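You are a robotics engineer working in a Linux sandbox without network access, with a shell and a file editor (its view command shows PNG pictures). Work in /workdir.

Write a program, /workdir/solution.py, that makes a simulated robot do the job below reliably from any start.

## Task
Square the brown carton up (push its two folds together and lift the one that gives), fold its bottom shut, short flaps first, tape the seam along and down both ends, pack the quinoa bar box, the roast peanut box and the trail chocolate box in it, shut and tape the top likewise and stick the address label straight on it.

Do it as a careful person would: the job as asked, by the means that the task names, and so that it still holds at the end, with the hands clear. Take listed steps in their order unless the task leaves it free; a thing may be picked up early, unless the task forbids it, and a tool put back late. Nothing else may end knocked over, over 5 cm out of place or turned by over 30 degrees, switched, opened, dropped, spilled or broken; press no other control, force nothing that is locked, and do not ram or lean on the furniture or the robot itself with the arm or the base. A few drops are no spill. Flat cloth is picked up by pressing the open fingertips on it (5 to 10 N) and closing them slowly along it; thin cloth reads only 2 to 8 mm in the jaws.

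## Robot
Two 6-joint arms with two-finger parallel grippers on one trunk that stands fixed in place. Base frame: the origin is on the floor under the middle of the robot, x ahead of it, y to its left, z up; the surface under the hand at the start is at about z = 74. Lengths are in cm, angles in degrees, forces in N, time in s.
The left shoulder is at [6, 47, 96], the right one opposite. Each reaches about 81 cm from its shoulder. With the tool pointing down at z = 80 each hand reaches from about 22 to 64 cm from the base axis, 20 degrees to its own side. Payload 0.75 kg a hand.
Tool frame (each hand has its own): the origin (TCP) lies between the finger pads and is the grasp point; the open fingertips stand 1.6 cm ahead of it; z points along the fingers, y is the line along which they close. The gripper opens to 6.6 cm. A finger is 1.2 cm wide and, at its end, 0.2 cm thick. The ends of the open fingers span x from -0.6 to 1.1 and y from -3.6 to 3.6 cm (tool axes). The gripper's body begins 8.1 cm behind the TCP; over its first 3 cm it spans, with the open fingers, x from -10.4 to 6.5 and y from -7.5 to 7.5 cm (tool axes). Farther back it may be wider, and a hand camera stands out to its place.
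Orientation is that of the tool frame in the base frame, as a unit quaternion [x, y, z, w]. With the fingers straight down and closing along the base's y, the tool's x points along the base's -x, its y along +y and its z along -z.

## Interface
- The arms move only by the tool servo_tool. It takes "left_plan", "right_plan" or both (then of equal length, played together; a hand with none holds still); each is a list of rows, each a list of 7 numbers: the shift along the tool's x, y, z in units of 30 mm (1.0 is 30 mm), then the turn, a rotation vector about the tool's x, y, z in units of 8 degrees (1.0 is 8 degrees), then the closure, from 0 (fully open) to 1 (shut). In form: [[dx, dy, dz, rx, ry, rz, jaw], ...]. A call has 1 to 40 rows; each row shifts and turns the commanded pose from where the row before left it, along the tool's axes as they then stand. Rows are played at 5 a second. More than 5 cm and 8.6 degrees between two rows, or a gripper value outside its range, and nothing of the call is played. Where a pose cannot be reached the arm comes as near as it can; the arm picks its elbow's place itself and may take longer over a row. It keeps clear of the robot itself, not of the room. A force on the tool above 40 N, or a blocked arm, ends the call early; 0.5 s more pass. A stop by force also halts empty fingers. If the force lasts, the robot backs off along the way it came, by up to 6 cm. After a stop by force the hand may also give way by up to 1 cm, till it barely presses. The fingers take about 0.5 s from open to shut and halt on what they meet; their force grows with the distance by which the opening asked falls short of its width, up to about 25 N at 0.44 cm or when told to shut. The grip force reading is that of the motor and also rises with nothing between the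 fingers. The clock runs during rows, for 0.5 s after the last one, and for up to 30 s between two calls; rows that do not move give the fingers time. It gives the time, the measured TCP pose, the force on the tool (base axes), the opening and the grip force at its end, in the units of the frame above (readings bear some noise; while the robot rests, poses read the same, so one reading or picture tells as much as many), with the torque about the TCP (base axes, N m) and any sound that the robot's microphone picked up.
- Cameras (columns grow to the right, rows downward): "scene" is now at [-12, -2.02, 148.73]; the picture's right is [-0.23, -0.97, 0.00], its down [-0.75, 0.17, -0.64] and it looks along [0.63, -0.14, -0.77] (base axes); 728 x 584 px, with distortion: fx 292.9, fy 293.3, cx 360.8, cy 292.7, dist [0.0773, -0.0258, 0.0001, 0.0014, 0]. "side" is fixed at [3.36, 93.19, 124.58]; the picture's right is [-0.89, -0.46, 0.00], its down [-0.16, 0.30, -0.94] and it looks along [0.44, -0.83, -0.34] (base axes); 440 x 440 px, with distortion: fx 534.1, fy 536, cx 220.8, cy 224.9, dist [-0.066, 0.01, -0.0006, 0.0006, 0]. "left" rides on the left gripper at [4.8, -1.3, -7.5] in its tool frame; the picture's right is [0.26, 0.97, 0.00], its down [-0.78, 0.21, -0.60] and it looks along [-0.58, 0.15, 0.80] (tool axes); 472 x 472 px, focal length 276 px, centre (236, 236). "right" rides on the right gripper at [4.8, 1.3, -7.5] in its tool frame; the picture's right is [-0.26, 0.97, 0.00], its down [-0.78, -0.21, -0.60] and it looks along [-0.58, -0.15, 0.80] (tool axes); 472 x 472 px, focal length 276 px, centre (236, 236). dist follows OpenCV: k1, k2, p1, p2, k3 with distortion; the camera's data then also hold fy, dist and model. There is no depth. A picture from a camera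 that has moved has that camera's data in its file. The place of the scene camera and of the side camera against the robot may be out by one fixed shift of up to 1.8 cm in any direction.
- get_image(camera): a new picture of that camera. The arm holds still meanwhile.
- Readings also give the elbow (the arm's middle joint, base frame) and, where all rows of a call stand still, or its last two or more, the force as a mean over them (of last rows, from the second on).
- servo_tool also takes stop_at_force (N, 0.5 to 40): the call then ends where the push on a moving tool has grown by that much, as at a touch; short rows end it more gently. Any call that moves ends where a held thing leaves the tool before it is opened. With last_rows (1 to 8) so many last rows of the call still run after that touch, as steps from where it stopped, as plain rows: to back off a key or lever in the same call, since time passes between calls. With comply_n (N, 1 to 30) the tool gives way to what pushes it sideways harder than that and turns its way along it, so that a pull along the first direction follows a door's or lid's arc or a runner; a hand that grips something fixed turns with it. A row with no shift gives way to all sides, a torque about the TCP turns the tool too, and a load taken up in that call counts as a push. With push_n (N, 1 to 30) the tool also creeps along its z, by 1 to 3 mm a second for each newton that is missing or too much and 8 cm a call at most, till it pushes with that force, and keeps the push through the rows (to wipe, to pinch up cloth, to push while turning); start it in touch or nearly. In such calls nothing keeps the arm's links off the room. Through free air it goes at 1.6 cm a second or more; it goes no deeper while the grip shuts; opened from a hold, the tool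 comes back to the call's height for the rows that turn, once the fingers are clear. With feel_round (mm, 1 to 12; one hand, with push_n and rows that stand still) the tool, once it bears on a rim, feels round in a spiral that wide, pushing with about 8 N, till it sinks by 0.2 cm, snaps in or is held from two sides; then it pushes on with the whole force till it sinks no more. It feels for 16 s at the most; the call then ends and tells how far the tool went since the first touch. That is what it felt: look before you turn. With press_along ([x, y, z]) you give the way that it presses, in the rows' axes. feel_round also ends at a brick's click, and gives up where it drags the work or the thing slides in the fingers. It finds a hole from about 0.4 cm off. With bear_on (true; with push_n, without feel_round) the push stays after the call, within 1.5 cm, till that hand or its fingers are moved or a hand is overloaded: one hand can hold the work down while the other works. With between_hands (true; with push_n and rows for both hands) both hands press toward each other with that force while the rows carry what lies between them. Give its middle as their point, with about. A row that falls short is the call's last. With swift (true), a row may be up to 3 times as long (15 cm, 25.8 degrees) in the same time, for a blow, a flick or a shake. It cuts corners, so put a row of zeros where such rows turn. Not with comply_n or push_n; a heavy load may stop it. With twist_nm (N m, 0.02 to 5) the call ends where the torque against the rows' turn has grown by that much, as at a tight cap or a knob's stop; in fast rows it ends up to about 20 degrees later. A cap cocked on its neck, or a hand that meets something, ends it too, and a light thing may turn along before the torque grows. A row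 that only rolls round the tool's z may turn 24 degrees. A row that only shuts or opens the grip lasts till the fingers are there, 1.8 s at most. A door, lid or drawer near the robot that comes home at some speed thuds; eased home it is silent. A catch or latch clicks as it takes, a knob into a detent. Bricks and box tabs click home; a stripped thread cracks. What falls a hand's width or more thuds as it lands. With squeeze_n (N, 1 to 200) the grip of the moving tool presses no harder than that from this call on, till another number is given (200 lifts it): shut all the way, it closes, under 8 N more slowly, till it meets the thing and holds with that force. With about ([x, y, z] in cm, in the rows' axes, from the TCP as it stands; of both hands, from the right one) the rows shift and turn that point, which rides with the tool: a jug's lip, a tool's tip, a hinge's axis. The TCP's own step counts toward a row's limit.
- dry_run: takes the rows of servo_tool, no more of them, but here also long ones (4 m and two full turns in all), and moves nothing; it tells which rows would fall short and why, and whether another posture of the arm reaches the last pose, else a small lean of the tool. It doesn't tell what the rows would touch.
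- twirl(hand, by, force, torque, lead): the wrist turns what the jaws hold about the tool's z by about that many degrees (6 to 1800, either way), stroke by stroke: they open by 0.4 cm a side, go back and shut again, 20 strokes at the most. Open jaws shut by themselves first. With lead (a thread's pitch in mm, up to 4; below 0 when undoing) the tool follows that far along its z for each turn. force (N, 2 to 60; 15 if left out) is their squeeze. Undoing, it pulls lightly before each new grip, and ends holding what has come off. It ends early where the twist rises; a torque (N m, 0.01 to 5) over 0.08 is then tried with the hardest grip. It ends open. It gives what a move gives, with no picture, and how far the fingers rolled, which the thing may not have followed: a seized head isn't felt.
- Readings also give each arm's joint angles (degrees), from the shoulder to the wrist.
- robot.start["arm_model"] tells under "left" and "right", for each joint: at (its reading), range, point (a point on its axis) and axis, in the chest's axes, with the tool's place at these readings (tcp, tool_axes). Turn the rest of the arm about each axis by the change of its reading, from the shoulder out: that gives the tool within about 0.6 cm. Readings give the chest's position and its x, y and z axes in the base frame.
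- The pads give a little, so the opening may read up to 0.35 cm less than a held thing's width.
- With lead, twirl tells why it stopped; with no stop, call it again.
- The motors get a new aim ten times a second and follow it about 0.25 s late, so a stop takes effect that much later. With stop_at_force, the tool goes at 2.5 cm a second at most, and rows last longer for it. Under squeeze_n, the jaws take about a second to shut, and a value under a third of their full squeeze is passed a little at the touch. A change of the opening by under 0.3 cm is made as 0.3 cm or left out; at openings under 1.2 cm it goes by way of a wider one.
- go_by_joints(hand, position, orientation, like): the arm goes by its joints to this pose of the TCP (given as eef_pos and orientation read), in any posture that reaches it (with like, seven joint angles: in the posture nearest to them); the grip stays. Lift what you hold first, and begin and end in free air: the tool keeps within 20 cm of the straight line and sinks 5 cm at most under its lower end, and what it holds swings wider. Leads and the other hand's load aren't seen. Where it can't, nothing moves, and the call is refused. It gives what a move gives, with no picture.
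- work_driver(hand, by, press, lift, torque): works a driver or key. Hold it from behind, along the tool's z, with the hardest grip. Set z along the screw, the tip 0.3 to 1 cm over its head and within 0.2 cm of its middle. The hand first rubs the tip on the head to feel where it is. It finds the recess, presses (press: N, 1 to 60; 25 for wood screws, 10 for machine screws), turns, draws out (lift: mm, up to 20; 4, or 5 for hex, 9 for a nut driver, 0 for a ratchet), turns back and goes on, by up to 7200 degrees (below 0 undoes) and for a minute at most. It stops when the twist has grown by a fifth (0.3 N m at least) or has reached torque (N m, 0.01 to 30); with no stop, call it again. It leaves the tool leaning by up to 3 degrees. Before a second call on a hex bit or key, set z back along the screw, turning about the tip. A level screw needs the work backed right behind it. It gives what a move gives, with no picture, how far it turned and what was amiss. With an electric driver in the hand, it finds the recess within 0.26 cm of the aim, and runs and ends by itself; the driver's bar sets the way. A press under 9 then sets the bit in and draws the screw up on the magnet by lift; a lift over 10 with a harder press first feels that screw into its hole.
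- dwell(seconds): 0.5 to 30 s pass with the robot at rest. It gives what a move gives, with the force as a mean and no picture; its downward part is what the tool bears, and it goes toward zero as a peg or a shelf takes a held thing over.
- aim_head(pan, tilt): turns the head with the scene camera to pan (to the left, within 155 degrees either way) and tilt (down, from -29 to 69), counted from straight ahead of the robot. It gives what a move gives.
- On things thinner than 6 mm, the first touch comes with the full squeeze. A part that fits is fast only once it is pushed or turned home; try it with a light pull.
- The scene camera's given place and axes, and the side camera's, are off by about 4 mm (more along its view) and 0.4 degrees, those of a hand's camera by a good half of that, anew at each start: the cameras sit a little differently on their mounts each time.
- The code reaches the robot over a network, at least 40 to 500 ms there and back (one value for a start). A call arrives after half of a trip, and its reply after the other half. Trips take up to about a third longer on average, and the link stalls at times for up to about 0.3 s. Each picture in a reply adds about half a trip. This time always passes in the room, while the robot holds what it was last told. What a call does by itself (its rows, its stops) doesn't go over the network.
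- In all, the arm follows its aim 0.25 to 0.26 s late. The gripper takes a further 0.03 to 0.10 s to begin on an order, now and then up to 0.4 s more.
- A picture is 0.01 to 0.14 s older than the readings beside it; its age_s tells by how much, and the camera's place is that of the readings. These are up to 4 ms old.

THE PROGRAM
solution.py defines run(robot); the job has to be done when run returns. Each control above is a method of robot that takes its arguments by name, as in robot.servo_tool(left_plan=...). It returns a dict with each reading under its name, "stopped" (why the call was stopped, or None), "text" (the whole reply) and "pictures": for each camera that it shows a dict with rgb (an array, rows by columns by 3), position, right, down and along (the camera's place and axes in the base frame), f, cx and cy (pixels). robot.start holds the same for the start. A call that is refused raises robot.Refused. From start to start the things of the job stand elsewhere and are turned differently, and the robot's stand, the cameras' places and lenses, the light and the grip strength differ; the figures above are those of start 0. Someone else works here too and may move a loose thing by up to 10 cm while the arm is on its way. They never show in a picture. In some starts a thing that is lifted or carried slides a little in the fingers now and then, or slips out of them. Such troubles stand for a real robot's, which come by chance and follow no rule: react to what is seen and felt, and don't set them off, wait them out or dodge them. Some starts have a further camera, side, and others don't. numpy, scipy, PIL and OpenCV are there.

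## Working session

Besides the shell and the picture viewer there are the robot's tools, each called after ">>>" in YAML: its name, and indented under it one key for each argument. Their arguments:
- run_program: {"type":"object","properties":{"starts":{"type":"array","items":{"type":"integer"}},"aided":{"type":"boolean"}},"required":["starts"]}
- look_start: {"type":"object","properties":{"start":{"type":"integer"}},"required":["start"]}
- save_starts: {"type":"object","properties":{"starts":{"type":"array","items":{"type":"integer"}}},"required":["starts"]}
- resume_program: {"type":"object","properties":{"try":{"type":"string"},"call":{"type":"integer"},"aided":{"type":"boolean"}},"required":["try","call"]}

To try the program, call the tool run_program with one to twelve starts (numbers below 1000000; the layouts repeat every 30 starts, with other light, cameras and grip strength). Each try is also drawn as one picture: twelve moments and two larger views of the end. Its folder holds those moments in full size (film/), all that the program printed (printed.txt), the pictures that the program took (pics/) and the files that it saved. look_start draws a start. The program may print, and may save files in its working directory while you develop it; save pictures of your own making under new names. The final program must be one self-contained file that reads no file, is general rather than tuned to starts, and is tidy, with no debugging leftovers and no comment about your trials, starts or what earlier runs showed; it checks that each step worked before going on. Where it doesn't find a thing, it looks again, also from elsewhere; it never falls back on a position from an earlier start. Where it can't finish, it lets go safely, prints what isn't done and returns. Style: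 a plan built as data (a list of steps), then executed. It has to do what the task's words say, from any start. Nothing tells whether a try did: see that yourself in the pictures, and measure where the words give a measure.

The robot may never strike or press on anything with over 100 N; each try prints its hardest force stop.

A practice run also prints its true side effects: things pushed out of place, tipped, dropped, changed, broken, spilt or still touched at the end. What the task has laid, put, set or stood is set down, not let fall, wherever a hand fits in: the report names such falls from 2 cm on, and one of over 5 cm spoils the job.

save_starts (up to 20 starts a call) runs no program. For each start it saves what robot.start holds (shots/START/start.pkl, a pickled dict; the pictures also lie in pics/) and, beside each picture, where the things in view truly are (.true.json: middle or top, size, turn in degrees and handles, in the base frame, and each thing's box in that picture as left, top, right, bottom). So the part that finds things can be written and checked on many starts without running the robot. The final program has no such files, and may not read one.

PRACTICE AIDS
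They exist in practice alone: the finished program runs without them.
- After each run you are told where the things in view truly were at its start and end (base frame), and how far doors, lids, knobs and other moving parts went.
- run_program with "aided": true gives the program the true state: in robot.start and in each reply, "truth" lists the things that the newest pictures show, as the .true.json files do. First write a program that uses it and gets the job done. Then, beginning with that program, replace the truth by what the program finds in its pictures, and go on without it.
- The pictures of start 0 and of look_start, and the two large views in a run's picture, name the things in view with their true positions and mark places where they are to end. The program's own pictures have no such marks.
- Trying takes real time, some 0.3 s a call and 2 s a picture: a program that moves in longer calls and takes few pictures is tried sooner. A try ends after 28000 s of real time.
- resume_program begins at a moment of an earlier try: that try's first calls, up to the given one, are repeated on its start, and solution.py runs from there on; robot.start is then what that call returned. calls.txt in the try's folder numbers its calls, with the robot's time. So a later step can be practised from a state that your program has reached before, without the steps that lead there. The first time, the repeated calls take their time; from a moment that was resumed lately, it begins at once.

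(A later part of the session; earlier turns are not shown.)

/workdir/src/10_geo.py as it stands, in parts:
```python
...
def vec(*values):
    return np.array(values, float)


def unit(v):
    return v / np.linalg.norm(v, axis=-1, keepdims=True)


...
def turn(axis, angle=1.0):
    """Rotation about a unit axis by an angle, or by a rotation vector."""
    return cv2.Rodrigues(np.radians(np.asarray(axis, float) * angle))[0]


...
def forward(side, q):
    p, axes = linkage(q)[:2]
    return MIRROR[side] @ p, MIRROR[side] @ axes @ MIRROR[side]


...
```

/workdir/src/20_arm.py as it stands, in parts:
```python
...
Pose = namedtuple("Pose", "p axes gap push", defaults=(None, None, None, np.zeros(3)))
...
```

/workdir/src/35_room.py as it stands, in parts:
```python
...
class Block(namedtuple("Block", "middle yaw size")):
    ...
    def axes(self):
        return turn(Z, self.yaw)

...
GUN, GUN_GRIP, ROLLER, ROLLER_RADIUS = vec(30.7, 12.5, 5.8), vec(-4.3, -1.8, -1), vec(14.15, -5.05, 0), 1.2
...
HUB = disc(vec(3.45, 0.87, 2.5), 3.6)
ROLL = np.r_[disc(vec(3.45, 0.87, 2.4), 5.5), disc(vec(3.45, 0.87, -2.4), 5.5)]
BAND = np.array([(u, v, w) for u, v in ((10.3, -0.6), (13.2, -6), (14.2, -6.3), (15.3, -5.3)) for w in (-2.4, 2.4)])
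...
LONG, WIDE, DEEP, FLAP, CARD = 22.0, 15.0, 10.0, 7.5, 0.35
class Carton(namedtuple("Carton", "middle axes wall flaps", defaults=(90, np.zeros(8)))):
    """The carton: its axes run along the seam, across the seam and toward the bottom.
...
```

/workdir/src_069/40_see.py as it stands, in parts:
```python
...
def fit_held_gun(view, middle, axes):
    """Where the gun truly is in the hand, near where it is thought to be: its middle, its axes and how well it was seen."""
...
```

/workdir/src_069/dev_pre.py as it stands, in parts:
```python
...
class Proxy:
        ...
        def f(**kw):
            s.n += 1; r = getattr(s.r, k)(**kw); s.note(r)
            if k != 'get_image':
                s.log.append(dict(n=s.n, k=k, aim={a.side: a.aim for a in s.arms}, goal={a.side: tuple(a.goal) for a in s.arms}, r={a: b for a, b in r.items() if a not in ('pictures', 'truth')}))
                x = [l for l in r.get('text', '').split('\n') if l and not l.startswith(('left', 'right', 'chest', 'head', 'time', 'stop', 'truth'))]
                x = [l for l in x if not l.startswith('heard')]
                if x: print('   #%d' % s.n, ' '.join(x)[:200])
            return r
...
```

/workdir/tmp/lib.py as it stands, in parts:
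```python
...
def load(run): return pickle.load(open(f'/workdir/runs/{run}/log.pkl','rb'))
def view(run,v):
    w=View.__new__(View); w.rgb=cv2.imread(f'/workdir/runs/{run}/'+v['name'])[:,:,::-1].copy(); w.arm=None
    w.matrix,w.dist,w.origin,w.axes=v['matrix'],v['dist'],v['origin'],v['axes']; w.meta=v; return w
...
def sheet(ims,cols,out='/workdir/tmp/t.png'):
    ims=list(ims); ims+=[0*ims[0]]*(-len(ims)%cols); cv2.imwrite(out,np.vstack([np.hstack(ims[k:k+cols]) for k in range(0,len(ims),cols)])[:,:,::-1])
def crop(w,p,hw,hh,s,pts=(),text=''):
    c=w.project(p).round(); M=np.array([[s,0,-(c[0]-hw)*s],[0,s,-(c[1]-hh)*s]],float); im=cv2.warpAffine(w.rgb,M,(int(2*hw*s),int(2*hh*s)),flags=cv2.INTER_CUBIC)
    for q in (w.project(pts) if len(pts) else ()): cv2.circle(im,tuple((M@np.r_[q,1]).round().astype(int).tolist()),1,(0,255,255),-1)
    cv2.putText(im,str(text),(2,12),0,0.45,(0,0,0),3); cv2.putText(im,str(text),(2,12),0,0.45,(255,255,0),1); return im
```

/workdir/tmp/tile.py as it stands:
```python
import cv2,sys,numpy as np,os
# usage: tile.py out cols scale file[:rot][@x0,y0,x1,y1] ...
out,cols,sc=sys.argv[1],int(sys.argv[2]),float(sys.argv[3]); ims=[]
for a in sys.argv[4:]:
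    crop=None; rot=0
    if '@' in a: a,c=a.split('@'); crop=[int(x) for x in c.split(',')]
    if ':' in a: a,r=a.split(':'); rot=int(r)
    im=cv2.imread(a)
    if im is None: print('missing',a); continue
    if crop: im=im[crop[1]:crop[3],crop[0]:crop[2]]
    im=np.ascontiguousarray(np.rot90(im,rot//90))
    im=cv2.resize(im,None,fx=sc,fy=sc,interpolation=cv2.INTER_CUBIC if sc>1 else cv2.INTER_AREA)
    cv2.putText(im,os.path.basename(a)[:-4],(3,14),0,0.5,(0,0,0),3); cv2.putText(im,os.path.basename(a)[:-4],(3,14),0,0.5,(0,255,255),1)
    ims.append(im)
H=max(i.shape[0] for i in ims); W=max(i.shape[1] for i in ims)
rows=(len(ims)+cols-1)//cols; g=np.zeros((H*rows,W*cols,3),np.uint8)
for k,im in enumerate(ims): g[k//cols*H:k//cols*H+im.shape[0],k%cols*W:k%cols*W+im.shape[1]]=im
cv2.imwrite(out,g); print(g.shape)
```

```bash
cd /workdir && cut -c1-200 runs/071_start0/notes.txt | grep -v "90. 90. 90. 90"
```

```text
#194 -- 9 fold the bottom's long flaps
#195 carton [ 37.2 -14.4  86.5] yaw -44 wall 86 q 0.57 [ 4.  0. 92. 31.] T [31.2, -19.5, 86.6] -44.0 90
#218   hold L lag[ 0.1  0.  -0.3] F[ 3. -3. 16.] R lag[-0.1  0.1  0.1] F[1. 1. 3.] T [31.6, -19.8, 86.6] -44.0 90 bb=90 fb=90 lb=90 rb=90 lw=92 rw=92 ft=5
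#222 carton [ 37.6 -14.1  86.5] yaw -44 wall 91 q 0.62 [ 51.  54.  92. -30.] T [31.7, -19.6, 86.6] -44.0 90
#222 -- 10 tape the bottom
#223 carton [ 37.6 -14.1  86.5] yaw -44 wall 91 q 0.63 [ 51.  54.  92. -30.] T [31.7, -19.6, 86.6] -44.0 90
#224 carton [ 37.6 -14.1  86.5] yaw -44 wall 91 q 0.62 [ 51.  54.  92. -30.] T [31.7, -19.6, 86.6] -44.0 90
#237    (-13.8, 3.0, -25.0, -90.0)  roller [-15.3  -0.2   3.4] true [-15.1   3.2   4.2] [-6.  0. -6.] 2.18 
#238    gauge [-0.2  0.6  2.9] q 11
#240    (-13.3, -3.6, -25.0, -90.0)  roller [-15.   -0.2  -3.4] true [-13.8   0.3  -2.3] [ 1. -1. -3.] 2.18 
#242    (-11.3, -3.6, -25.0, -90.0, 5.0)  roller [-12.8  -0.1  -3.7] true [-11.9   0.3  -2.9] [ 7. -3. -4.] 2.21 rip
#244    (-11.3, -0.5, -25.0, -90.0)  roller [-13.1  -0.4  -0.3] true [-12.   -1.5   0.2] [ 5.  0. -4.] 2.18 rip, rip
#246    (-11.7, 1.8, -12.5, -90.0)  roller [-13.   -0.1   1.9] true [-12.   -1.1   2.2] [ 4.  1. -2.] 2.18 
#249    (-10.4, 0.8, 0.0)  roller [-10.4  -0.1   2.3] true [-9.2 -1.1  2.5] [ 4.  2. -3.] 2.18 
#250    gauge [ 0.5 -0.4 -1. ] q 11
#253    (-10.4, 0.8, 0.0)  roller [-10.4   0.1   2.3] true [-9.7  0.2  2.9] [-4. -1. -7.] 2.18 
#255    (-10.4, 0.0, 0.0, 0.0, 12.0)  roller [-10.6   0.2   0.5] true [-9.4  0.4  1.2] [2. 0. 9.] 2.18 rip
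#257    (-7.9, 0.0, 2.4, 0.0, 12.0)  roller [-8.3  0.5  0.6] true [-7.3  0.7  1.1] [4. 1. 3.] 2.18 rip
#259    (-5.4, 0.0, 5.3, 0.0, 12.0)  roller [-5.6 -0.   0.6] true [-4.5  0.1  1.2] [4. 2. 4.] 2.18 rip
#261    (-2.9, 0.0, 8.2, 0.0, 12.0)  roller [-2.9 -0.1  0.7] true [-1.6  0.1  1.2] [3. 2. 2.] 2.18 rip
#263    gauge [ 0.3 -0.1 -0.2] q 10
#265    (-0.3, 0.0, 12.6, 0.0, 12.0)  roller [-0.2  0.   0.3] true [1.1 0.4 1.2] [-2. -3.  0.] 2.18 rip, rip
#267    (2.3, 0.0, 17.1, 0.0, 12.0)  roller [ 2.5 -0.   0.3] true [3.6 0.4 1.2] [-0. -3. -0.] 2.18 rip
#269    (4.9, 0.0, 22.9, 0.0, 12.0)  roller [ 5.  -0.1  0.4] true [6.3 0.2 1.2] [-1. -4.  0.] 2.18 rip, rip
#271    (7.5, 0.0, 31.2, 0.0, 12.0)  roller [ 7.5 -0.1  0.5] true [8.8 0.2 1.2] [ 0. -4.  0.] 2.18 rip
#273    (10.0, 0.0, 39.0, 0.0, 12.0)  roller [10.1 -0.3  0.6] true [11.6 -0.   1.1] [-0. -3.  1.] 2.18 rip
#275    (12.5, 0.0, 50.0)  roller [13.  -0.4  1.3] true [14.5 -0.1  1.7] [ 0. -5. -6.] 2.18 
#278    (12.2, 0.0, 56.0, 90.0)  roller [13.5 -0.2 -0.3] true [15.   0.4  0.1] [-0.  4. -3.] 2.18 
#280    (11.8, -1.5, 62.0, 90.0)  roller [13.1 -0.2 -1.5] true [14.6  0.4 -1.2] [ 1. -5. -5.] 2.18 
#282    (11.3, -1.5, 62.0, 90.0)  roller [12.4 -0.5 -0.9] true [14.  -0.1 -0.7] [ 2. -6. -5.] 2.18 
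#284    (11.3, -3.1, 62.0, 90.0, 14.0)  roller [ 9.5 -0.8 -3.1] true [13.7  2.2 -5.1] [-2.  2. -7.] 2.43 rip
#286    (11.8, -1.5, 62.0, 90.0)  roller [13.  -0.4 -1.8] true [16.9  2.7 -3.6] [ 0. -1. -5.] 2.43 
#288    (11.3, -1.2, 62.0, 90.0)  roller [12.6 -0.4 -1.8] true [16.5  2.6 -3.7] [-1.  7. -5.] 2.43 
#290    (11.3, -3.1, 62.0, 90.0, 16.0)  roller [ 8.9 -0.9 -2.9] true [13.8  2.8 -5. ] [-3.  1. -5.] 2.5 
#292    (11.8, -1.5, 62.0, 90.0) -0.9 roller [13.  -1.3 -1.7] true [17.8  2.4 -3.8] [ 0. -5. -4.] 2.5 
#294    (11.3, -1.3, 62.0, 90.0) -0.9 roller [12.4 -1.2 -2. ] true [17.1  2.7 -4.1] [-2.  8. -6.] 2.5 
#296    (11.3, -3.1, 62.0, 90.0, 17.0) -0.9 roller [ 8.5 -1.7 -3. ] true [14.   2.3 -5.4] [-3.  1. -6.] 2.53 rip
#298    (11.8, -3.3, 40.0, 90.0) -0.9 roller [12.9 -1.3 -3.3] true [16.1 -0.8 -3.7] [ 0. -5. -5.] 2.34 snap
#300    (0.0, 8.0, 10.0) -0.9 roller [-0.1 -1.2  9.3] true [ 2.1 -1.8 10. ] [ 1.  1. -6.] 2.27 
#312 taped [1 1 1 1 1 1 1 1 1 1 1 1 1 1]
#314 taped [1 1]
#315 -- 11 turn the carton over
#323 carton [36.1 -8.9 85.4] yaw 82 wall 90 q 0.47 [] T [34.5, -16.5, 85.4] -98.0 92
#331 carton [35.8 -2.2 79.4] yaw 173 wall 92 q 0.48 [ 5.  2. -3.  4.] T [34.1, -9.7, 79.2] 173.0 90
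#331 -- 12 spread the top flaps
#332 carton [35.8 -2.2 79.4] yaw 173 wall 92 q 0.44 [-48.   2.  -3.   4.] T [34.1, -9.7, 79.2] 173.0 90
#337   hold L lag[0.2 0.2 0.2] F[ 2. -6. -2.] R lag[ 0.2 -0.2 -0.1] F[1. 3. 4.] T [33.9, -9.5, 79.2] 173.0 90 ft=-70 bt=-14 rw=92 fb=90 rb=90 bb=90 lw=92
#343 carton [35.9 -2.2 79.4] yaw 172 wall 91 q 0.51 [-38.   0.  -2.   5.] T [34.1, -9.7, 79.2] 173.0 90
#343 -- 13 pack the quinoa bar box
#344 carton [35.9 -2.2 79.4] yaw 172 wall 91 q 0.51 [-38.   0.  -3.   5.] T [34.1, -9.7, 79.2] 173.0 90
#350 TROUBLE the move was stopped: stopped in row 4 (left hand): the held thing left the tool; the commanded pose is now the measured one [('pack', 'grip, box = self.take_box(name, (12,)), self.things
#357 carton [35.9 -2.2 79.4] yaw 172 wall 91 q 0.51 [-38.   0.  -3.   5.] T [34.1, -9.7, 79.2] 173.0 90
#370 -- 14 pack the roast peanut box
#371 carton [35.8 -2.2 79.4] yaw 172 wall 91 q 0.51 [-38.   0.  -2.   4.] T [34.0, -9.7, 79.2] 173.0 90
#384 -- 15 pack the trail chocolate box
#385 carton [35.8 -2.2 79.4] yaw 172 wall 91 q 0.50 [-38.   0.  -2.   4.] T [34.0, -9.6, 79.2] 173.0 90
#398 -- 16 raise the top flaps
#399 carton [35.8 -2.2 79.4] yaw 172 wall 91 q 0.46 [-38.   0.  -2.   4.] T [34.0, -9.6, 79.2] 173.0 90
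#404   hold L lag[-0.  -0.   0.1] F[ 2. -1.  6.] R lag[-0.2  0.  -0.2] F[-3. -4.  0.] T [33.7, -9.4, 79.2] 171.0 90 ft=20 bt=-6 rw=92 lw=92 fb=90 lb=90 rb=90
#410 carton [35.6 -2.  79.4] yaw 171 wall 92 q 0.43 [-20.  -0.  -2.   4.] T [33.7, -9.4, 79.2] 171.0 90
#410 -- 17 fold the top's short flaps
#411 carton [35.7 -2.  79.4] yaw 171 wall 92 q 0.45 [ 2. -0. -3.  6.] T [33.7, -9.4, 79.2] 171.0 90
#419 carton [ 37.5 -11.4  79.4] yaw 94 wall 90 q 0.42 [  5.  92. -10.   1.] T [29.1, -11.9, 79.2] 95.0 90
#420 carton [ 37.5 -11.5  79.4] yaw 94 wall 90 q 0.41 [4. 1. 0. 1.] T [29.1, -11.9, 79.2] 95.0 90
#434   hold L lag[-0.  -0.1  0.2] F[ 1.  0. -2.] R lag[-0.2  0.1  0.1] F[-0.  1.  3.] T [29.1, -11.7, 79.2] 95.0 90 lt=107 lw=92 rw=92 lb=90 bb=90 fb=90 rb=90
#449   hold L lag[-0.3 -0.1 -0. ] F[-2.  1.  6.] R lag[-0.1  0.   0.2] F[-0.  0. -3.] T [29.0, -11.8, 79.2] 96.0 90 rt=106 lw=92 lt=64 rw=92 rb=90 lb=90 bb=90 fb=90
#461   hold L lag[-0.9 -0.4 -0.4] F[-3.  5.  8.] R lag[-0.5  0.5 -0.4] F[-2. -6. 10.] T [29.1, -11.6, 79.2] 95.0 90 lt=146 rt=143 lw=92 rw=92 lb=90 rb=90 bt=-3 ft=5 bb=90 fb=90
#465 carton [ 37.6 -11.4  79.4] yaw 94 wall 91 q 0.45 [ 0.  2. 82. 90.] T [29.1, -11.5, 79.2] 95.0 90
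#465 -- 18 turn it for taping the top
#466 carton [ 37.6 -11.4  79.4] yaw 94 wall 91 q 0.47 [ 0.  2. 82. 90.] T [29.1, -11.5, 79.2] 95.0 90
#474 carton [ 37.4 -14.3  79.4] yaw 135 wall 92 q 0.53 [ 2. -3. 32. 90.] T [31.5, -19.5, 79.2] 135.0 90
#474 -- 19 fold the top's long flaps
#475 carton [ 37.4 -14.3  79.4] yaw 135 wall 92 q 0.52 [ 3. -4. 32. 90.] T [31.5, -19.5, 79.2] 135.0 90
#498   hold L lag[-0.1  0.  -0.1] F[ 2. -3. 12.] R lag[0.3 0.2 0.3] F[-4. -4.  2.] T [31.6, -20.1, 79.2] 139.0 90 bt=90 ft=90 rt=90 lt=90 fb=90 bb=90 rb=90 rw=92 lb=90 lw=92
#502 carton [ 37.6 -14.3  79.4] yaw 138 wall 92 q 0.69 [ 53.  53. -28.  92.] T [32.0, -19.7, 79.2] 139.0 90
#502 -- 20 tape the top
#503 carton [ 37.6 -14.3  79.4] yaw 138 wall 92 q 0.69 [ 53.  53. -28.  92.] T [32.0, -19.7, 79.2] 139.0 90
#504 carton [ 37.6 -14.3  79.4] yaw 138 wall 92 q 0.70 [ 53.  53. -28.  92.] T [32.0, -19.7, 79.2] 139.0 90
#518    (-13.8, 3.0, -25.0, -90.0)  roller [-15.4  -0.2   3.6] true [-14.9   2.8   4.3] [-5. -1. -4.] 2.18 
#519    gauge [-0.5  0.2  2.9] q 11
#521    (-13.3, -3.0, -25.0, -90.0)  roller [-15.1  -0.1  -2.5] true [-14.3  -0.   -2.1] [ 1. -0. -3.] 2.18 
#523    (-11.3, -3.0, -25.0, -90.0, 5.0)  roller [-12.9   0.   -3.1] true [-12.2   0.2  -2.8] [ 4. -3. -4.] 2.18 rip
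#525    (-11.3, -0.5, -25.0, -90.0)  roller [-13.3  -0.1  -0.4] true [-12.3  -1.   -0.3] [ 1. -1. -5.] 2.18 rip
#527    (-11.7, 1.8, -12.5, -90.0)  roller [-13.2  -0.1   1.9] true [-12.4  -1.    1.9] [ 6.  1. -5.] 2.18 
#530    (-10.4, 0.8, 0.0)  roller [-10.5  -0.    2.2] true [-9.7 -1.   2.1] [ 4.  2. -4.] 2.18 
#531    gauge [ 0.1 -0.3 -0.9] q 10
#534    (-10.4, 0.8, 0.0)  roller [-10.5   0.    2.4] true [-9.9  0.   2.4] [-3. -2. -5.] 2.18 
#536    (-10.4, 0.0, 0.0, 0.0, 12.0)  roller [-10.5   0.2   1. ] true [-9.6  0.3  1. ] [2. 0. 8.] 2.18 rip
#538    (-7.9, 0.0, 2.4, 0.0, 12.0)  roller [-8.3  0.4  0.9] true [-7.5  0.4  1. ] [3. 0. 4.] 2.18 rip
#540    (-5.4, 0.0, 5.3, 0.0, 12.0)  roller [-5.6 -0.   0.9] true [-4.9  0.   0.9] [3. 1. 5.] 2.18 rip, rip
#542    (-2.9, 0.0, 8.2, 0.0, 12.0)  roller [-2.9  0.2  0.9] true [-2.1  0.3  1. ] [3. 2. 4.] 2.18 rip
#544    gauge [ 0.6 -0.4  0. ] q 8
#546    (-0.3, 0.0, 12.6, 0.0, 12.0)  roller [0.3 0.4 0.3] true [0.9 0.6 1. ] [ 2.  2. -2.] 2.18 rip
#548    (2.3, 0.0, 17.1, 0.0, 12.0)  roller [ 2.4 -0.2  0.3] true [2.9 0.1 1. ] [-1. -4. -0.] 2.18 rip, rip
#550    (4.9, 0.0, 22.9, 0.0, 12.0)  roller [ 5.  -0.1  0.2] true [5.6 0.  0.9] [-1. -3. -2.] 2.18 rip
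#552    (7.5, 0.0, 31.2, 0.0, 12.0)  roller [ 7.6 -0.1  0.2] true [8.2 0.  0.9] [-0. -3.  1.] 2.18 rip, rip
#554    (10.0, 0.0, 39.0, 0.0, 12.0)  roller [10.  -0.1  0.2] true [11.   0.2  0.8] [ 1. -4.  2.] 2.18 rip
#556    (12.5, 0.0, 50.0)  roller [13.  -0.6  1. ] true [13.7 -0.4  1.7] [ 1. -4. -4.] 2.18 
#559    (12.2, 0.0, 56.0, 90.0)  roller [13.7 -0.4 -0.4] true [14.6 -0.1  0.3] [ 0.  2. -4.] 2.18 
#561    (11.8, -1.5, 62.0, 90.0)  roller [12.9 -0.  -1.8] true [13.7  0.2 -1.1] [ 1. -5. -3.] 2.18 
#563    (11.3, -1.2, 62.0, 90.0)  roller [12.1 -0.3 -1.3] true [13.1 -0.  -0.6] [ 0. -3. -6.] 2.18 
#565    (11.3, -3.1, 62.0, 90.0, 14.0)  roller [ 9.6 -0.5 -3.2] true [13.5  1.9 -5.3] [-5.  3. -2.] 2.5 rip, rip
#567    (11.8, -3.3, 40.0, 90.0)  roller [12.7 -0.4 -3.2] true [15.6  0.3 -3.6] [-1. -4. -5.] 2.4 snap, rip, snap, rip, snap
#569    (0.0, 8.0, 10.0)  roller [-0.3 -0.3  9.5] true [ 1.4 -2.  10.1] [ 1.  1. -6.] 2.27 
#581 taped [1 1 1 1 1 1 1 1 1 1 1 1 1 1]
#583 taped [1 1]
#584 -- 21 stick the address label on
```

View /workdir/runs/071_start0/film.png

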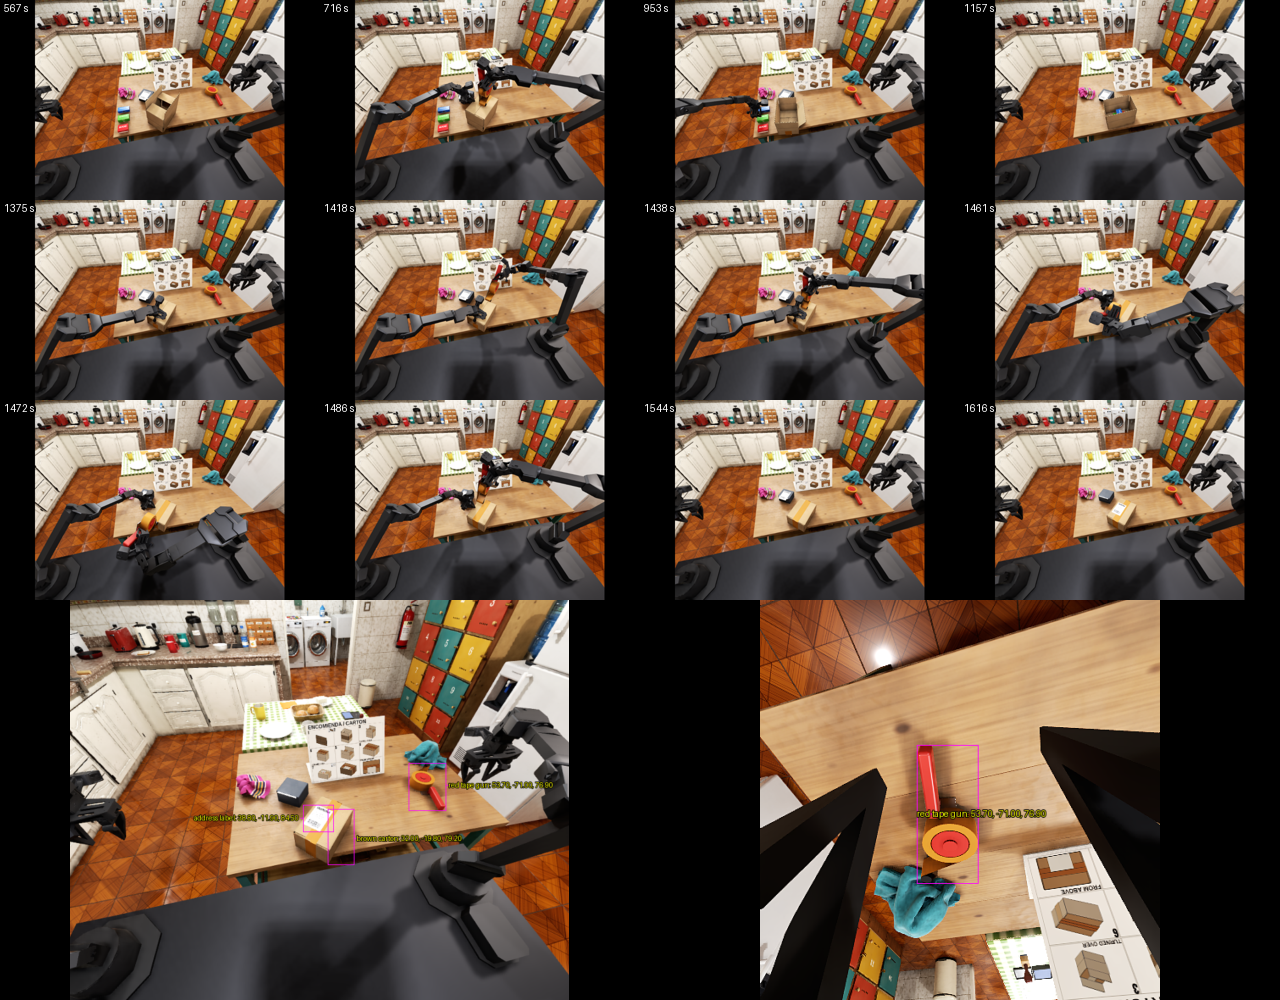

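```bash
cd /workdir && ls runs/071_start0 | tail -32 | tr '\n' ' '; python3 tmp/tile.py tmp/t.png 3 2.6 runs/071_start0/{282sroll,284sroll,312s,565sroll,581s,605s}.png@240,230,420,400
```

```text
536sroll.png 538sroll.png 540sroll.png 542sroll.png 544s.png 546sroll.png 548sroll.png 550sroll.png 552sroll.png 554sroll.png 556sroll.png 559sroll.png 561sroll.png 563sroll.png 565sroll.png 567sroll.png 569sroll.png 580s.png 581s.png 583r.png 585s.png 586s.png 592s.png 605s.png calls.txt film film.png log.pkl notes.txt pics printed.txt solution.py (884, 1404, 3)
```

View /workdir/tmp/t.png

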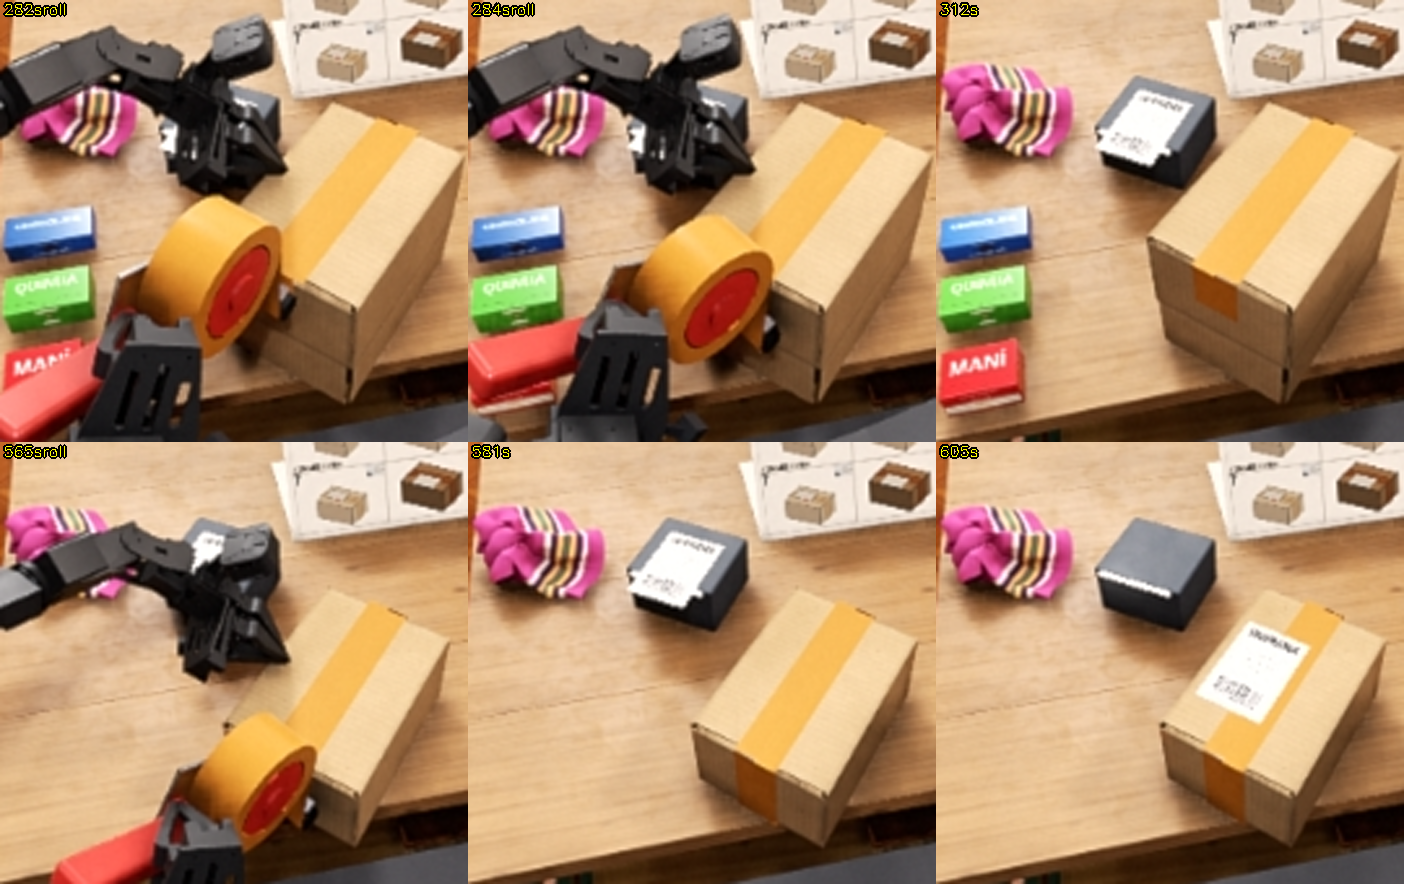

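```bash
cd /workdir && cat > tmp/tg2.py <<'E'
from lib import *
run=sys.argv[1]; D=load(run); ims=[]
for v in D['views']:
    if 'roll' not in v['name'] or 'red tape gun' not in v['truth']: continue
    w=view(run,v); P=Pose(*forward('right',v['q']['right'])); A=P.axes@v['world']['gun_hold']; c=Carton(*v['world']['carton'][1:]); rim,yaw=c.seam
    g=v['truth']['red tape gun']; m=vec(*g['centre']); d=m-g['handles'][0]; ww=unit(np.cross(d,-P.axes[:,1])); u=turn(ww,-10.55)@unit(d); T=m+14.15*u-5.05*np.cross(ww,u)
    r0=P.p+P.axes@v['lever']; m1,A1,q=fit_held_gun(w,r0-A@ROLLER,A); f=lambda p:(p-rim-Z*CARD)@turn(Z,yaw)
    tc=v['truth'].get('brown carton'); 
    print(v['name'][:3],'prior',f(r0),'fit',f(m1+A1@ROLLER),'true',f(T),'fit-true',f(m1+A1@ROLLER)-f(T),'mid',(m1-m)@turn(Z,yaw),'q %.0f'%q)
    if v['name'][:3] in sys.argv[2:]: ims.append(crop(w,m1,70,70,3.3,m1+np.r_[ROLL,BAND,HUB,[ROLLER+2.5*Z]]@A1.T,v['name']))
if ims: sheet(ims,3)
E
cd tmp && python3 tg2.py 071_start0 240 275 280 286 521 561
```

```text
237 prior [-15.3  -0.2   3.4] fit [-15.9   2.6   3.5] true [-15.1   3.2   4.2] fit-true [-0.8 -0.5 -0.6] mid [-0.6 -0.1 -0.4] q 11
240 prior [-15.   -0.2  -3.4] fit [-15.3  -0.   -3.1] true [-13.8   0.3  -2.3] fit-true [-1.5 -0.3 -0.8] mid [-0.9 -0.2 -0.2] q 13
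242 prior [-12.8  -0.1  -3.7] fit [-13.   -0.1  -3.4] true [-11.9   0.3  -2.9] fit-true [-1.1 -0.3 -0.5] mid [-0.8 -0.1 -0.2] q 10
244 prior [-13.1  -0.4  -0.3] fit [-13.   -1.5  -0.5] true [-12.   -1.5   0.2] fit-true [-1.  -0.  -0.7] mid [-0.7 -0.2 -0.4] q 14
246 prior [-13.   -0.1   1.9] fit [-11.9  -1.2   1. ] true [-12.   -1.1   2.2] fit-true [ 0.1 -0.1 -1.2] mid [-0.1 -0.3 -1.2] q 12
249 prior [-10.4  -0.1   2.3] fit [-10.1  -1.1   1.8] true [-9.2 -1.1  2.5] fit-true [-0.9 -0.  -0.6] mid [-0.6 -0.3 -0.5] q 11
253 prior [-10.4   0.1   2.3] fit [-10.3   0.1   2.2] true [-9.7  0.2  2.9] fit-true [-0.6 -0.1 -0.8] mid [-0.6 -0.3 -0.7] q 12
255 prior [-10.6   0.2   0.5] fit [-10.3   0.2   0.5] true [-9.4  0.4  1.2] fit-true [-0.9 -0.2 -0.7] mid [-0.6 -0.3 -0.6] q 12
257 prior [-8.3  0.5  0.6] fit [-8.2  0.5  0.5] true [-7.3  0.7  1.1] fit-true [-0.9 -0.2 -0.6] mid [-0.6 -0.3 -0.5] q 12
259 prior [-5.6 -0.   0.6] fit [-5.1 -0.   0.6] true [-4.5  0.1  1.2] fit-true [-0.6 -0.1 -0.7] mid [-0.6 -0.3 -0.7] q 10
261 prior [-2.9 -0.1  0.7] fit [-2.8 -0.3  0.4] true [-1.6  0.1  1.2] fit-true [-1.2 -0.4 -0.8] mid [-0.9 -0.4 -0.7] q 8
265 prior [-0.2  0.   0.3] fit [ 0.3 -0.  -0.1] true [1.1 0.4 1.2] fit-true [-0.8 -0.4 -1.3] mid [-0.8 -0.4 -1.3] q 8
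267 prior [ 2.5 -0.   0.3] fit [ 2.3 -0.5  0. ] true [3.6 0.4 1.2] fit-true [-1.3 -0.8 -1.1] mid [-0.9 -0.5 -1.1] q 7
269 prior [ 5.  -0.1  0.4] fit [ 5.8 -0.5 -0.4] true [6.3 0.2 1.2] fit-true [-0.5 -0.7 -1.7] mid [-0.9 -0.6 -1.7] q 3
271 prior [ 7.5 -0.1  0.5] fit [8.  0.2 0.3] true [8.8 0.2 1.2] fit-true [-0.8 -0.  -1. ] mid [-0.9 -0.3 -0.9] q 0
273 prior [10.1 -0.3  0.6] fit [10.1 -0.3  0.7] true [11.6 -0.   1.1] fit-true [-1.5 -0.3 -0.4] mid [-1.1 -0.5 -0.5] q 1
275 prior [13.  -0.4  1.3] fit [13.4 -0.3  1.5] true [14.5 -0.1  1.7] fit-true [-1.1 -0.2 -0.2] mid [-1.  -0.5 -0.2] q 2
278 prior [13.5 -0.2 -0.3] fit [14.3 -0.3 -0.7] true [15.   0.4  0.1] fit-true [-0.6 -0.7 -0.8] mid [-0.9 -0.6 -0.6] q 4
280 prior [13.1 -0.2 -1.5] fit [14.  -0.4 -1.9] true [14.6  0.4 -1.2] fit-true [-0.6 -0.8 -0.7] mid [-0.9 -0.6 -0.5] q 4
282 prior [12.4 -0.5 -0.9] fit [13.4 -0.7 -1.5] true [14.  -0.1 -0.7] fit-true [-0.6 -0.6 -0.8] mid [-0.9 -0.6 -0.5] q 4
284 prior [ 9.5 -0.8 -3.1] fit [10.6  2.4 -3.2] true [13.7  2.2 -5.1] fit-true [-3.1  0.2  2. ] mid [-1.  -0.2  0.3] q 2
286 prior [13.  -0.4 -1.8] fit [13.9  2.3 -2.5] true [16.9  2.7 -3.6] fit-true [-3.  -0.5  1.1] mid [-1.3 -0.3 -0. ] q 2
288 prior [12.6 -0.4 -1.8] fit [13.6  2.9 -2.1] true [16.5  2.6 -3.7] fit-true [-3.   0.3  1.6] mid [-1.1 -0.2  0.1] q 2
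290 prior [ 8.9 -0.9 -2.9] fit [11.1  3.5 -3. ] true [13.8  2.8 -5. ] fit-true [-2.7  0.7  2. ] mid [-0.6 -0.1  0.3] q 2
292 prior [13.  -1.3 -1.7] fit [14.8  3.  -2.1] true [17.8  2.4 -3.8] fit-true [-3.   0.6  1.8] mid [-0.9 -0.   0.2] q 1
294 prior [12.4 -1.2 -2. ] fit [12.6  1.8 -2.2] true [17.1  2.7 -4.1] fit-true [-4.4 -0.9  1.9] mid [-1.9 -0.5  0.2] q 1
296 prior [ 8.5 -1.7 -3. ] fit [11.2  3.1 -3.2] true [14.   2.3 -5.4] fit-true [-2.8  0.8  2.3] mid [-0.6 -0.1  0.5] q 1
298 prior [12.9 -1.3 -3.3] fit [11.8  0.6 -3.5] true [16.1 -0.8 -3.7] fit-true [-4.4  1.4  0.3] mid [-2.  -0.  -0.5] q 2
300 prior [-0.1 -1.2  9.3] fit [ 0.6 -2.2  8.9] true [ 2.1 -1.8 10. ] fit-true [-1.5 -0.3 -1.2] mid [-0.6 -0.5 -0.9] q 9
518 prior [-15.4  -0.2   3.6] fit [-15.7   2.6   4. ] true [-14.9   2.8   4.3] fit-true [-0.8 -0.2 -0.3] mid [-0.7  0.  -0.1] q 11
521 prior [-15.1  -0.1  -2.5] fit [-15.1  -0.2  -2.6] true [-14.3  -0.   -2.1] fit-true [-0.8 -0.1 -0.5] mid [-0.6 -0.  -0.3] q 15
523 prior [-12.9   0.   -3.1] fit [-13.5   0.   -2.7] true [-12.2   0.2  -2.8] fit-true [-1.3 -0.2  0.1] mid [-1.1 -0.2  0.4] q 12
525 prior [-13.3  -0.1  -0.4] fit [-13.2  -1.1  -0.8] true [-12.3  -1.   -0.3] fit-true [-0.9 -0.1 -0.4] mid [-0.7 -0.1 -0.2] q 15
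527 prior [-13.2  -0.1   1.9] fit [-12.1  -1.    1. ] true [-12.4  -1.    1.9] fit-true [ 0.3 -0.1 -0.9] mid [-0.1 -0.1 -1.1] q 12
530 prior [-10.5  -0.    2.2] fit [-10.3  -0.9   2.1] true [-9.7 -1.   2.1] fit-true [-0.6  0.1  0. ] mid [-0.6 -0.1  0. ] q 10
534 prior [-10.5   0.    2.4] fit [-10.3   0.    2.1] true [-9.9  0.   2.4] fit-true [-0.4 -0.  -0.3] mid [-0.5 -0.1 -0.3] q 11
536 prior [-10.5   0.2   1. ] fit [-10.2   0.1   0.8] true [-9.6  0.3  1. ] fit-true [-0.6 -0.2 -0.2] mid [-0.5 -0.1 -0.2] q 12
538 prior [-8.3  0.4  0.9] fit [-8.1  0.5  0.6] true [-7.5  0.4  1. ] fit-true [-0.6  0.  -0.4] mid [-0.5 -0.2 -0.3] q 11
540 prior [-5.6 -0.   0.9] fit [-5.2  0.1  0.5] true [-4.9  0.   0.9] fit-true [-0.3  0.1 -0.4] mid [-0.4 -0.2 -0.4] q 9
542 prior [-2.9  0.2  0.9] fit [-2.6  0.2  0.3] true [-2.1  0.3  1. ] fit-true [-0.5 -0.  -0.7] mid [-0.5 -0.2 -0.7] q 7
546 prior [0.3 0.4 0.3] fit [-0.1  0.3  0.2] true [0.9 0.6 1. ] fit-true [-1.  -0.2 -0.8] mid [-0.7 -0.3 -0.8] q 6
548 prior [ 2.4 -0.2  0.3] fit [ 2.3 -0.4 -0.3] true [2.9 0.1 1. ] fit-true [-0.6 -0.5 -1.3] mid [-0.8 -0.4 -1.3] q 5
550 prior [ 5.  -0.1  0.2] fit [ 5.3 -0.3 -0.2] true [5.6 0.  0.9] fit-true [-0.3 -0.3 -1.1] mid [-0.7 -0.4 -1.1] q 1
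552 prior [ 7.6 -0.1  0.2] fit [ 7.5 -0.1  0.3] true [8.2 0.  0.9] fit-true [-0.7 -0.1 -0.7] mid [-0.7 -0.3 -0.6] q 0
554 prior [10.  -0.1  0.2] fit [10.   0.3  0. ] true [11.   0.2  0.8] fit-true [-1.   0.1 -0.8] mid [-1.  -0.2 -0.8] q 1
556 prior [13.  -0.6  1. ] fit [12.6 -0.7  1.3] true [13.7 -0.4  1.7] fit-true [-1.1 -0.3 -0.5] mid [-1.  -0.5 -0.5] q 2
559 prior [13.7 -0.4 -0.4] fit [14.1 -0.7 -0.9] true [14.6 -0.1  0.3] fit-true [-0.5 -0.7 -1.2] mid [-1.  -0.6 -0.9] q 4
561 prior [12.9 -0.  -1.8] fit [13.2 -0.1 -2.3] true [13.7  0.2 -1.1] fit-true [-0.6 -0.3 -1.1] mid [-1.1 -0.5 -0.7] q 5
563 prior [12.1 -0.3 -1.3] fit [12.5 -0.6 -1.7] true [13.1 -0.  -0.6] fit-true [-0.6 -0.6 -1.2] mid [-1.1 -0.6 -0.8] q 5
565 prior [ 9.6 -0.5 -3.2] fit [10.6  2.3 -3.4] true [13.5  1.9 -5.3] fit-true [-2.9  0.4  1.9] mid [-0.9 -0.2  0.2] q 4
567 prior [12.7 -0.4 -3.2] fit [13.1  0.9 -3.4] true [15.6  0.3 -3.6] fit-true [-2.4  0.5  0.3] mid [-0.9 -0.3 -0.2] q 2
569 prior [-0.3 -0.3  9.5] fit [-0.  -2.   8.9] true [ 1.4 -2.  10.1] fit-true [-1.4 -0.  -1.2] mid [-0.5 -0.4 -1. ] q 6
```

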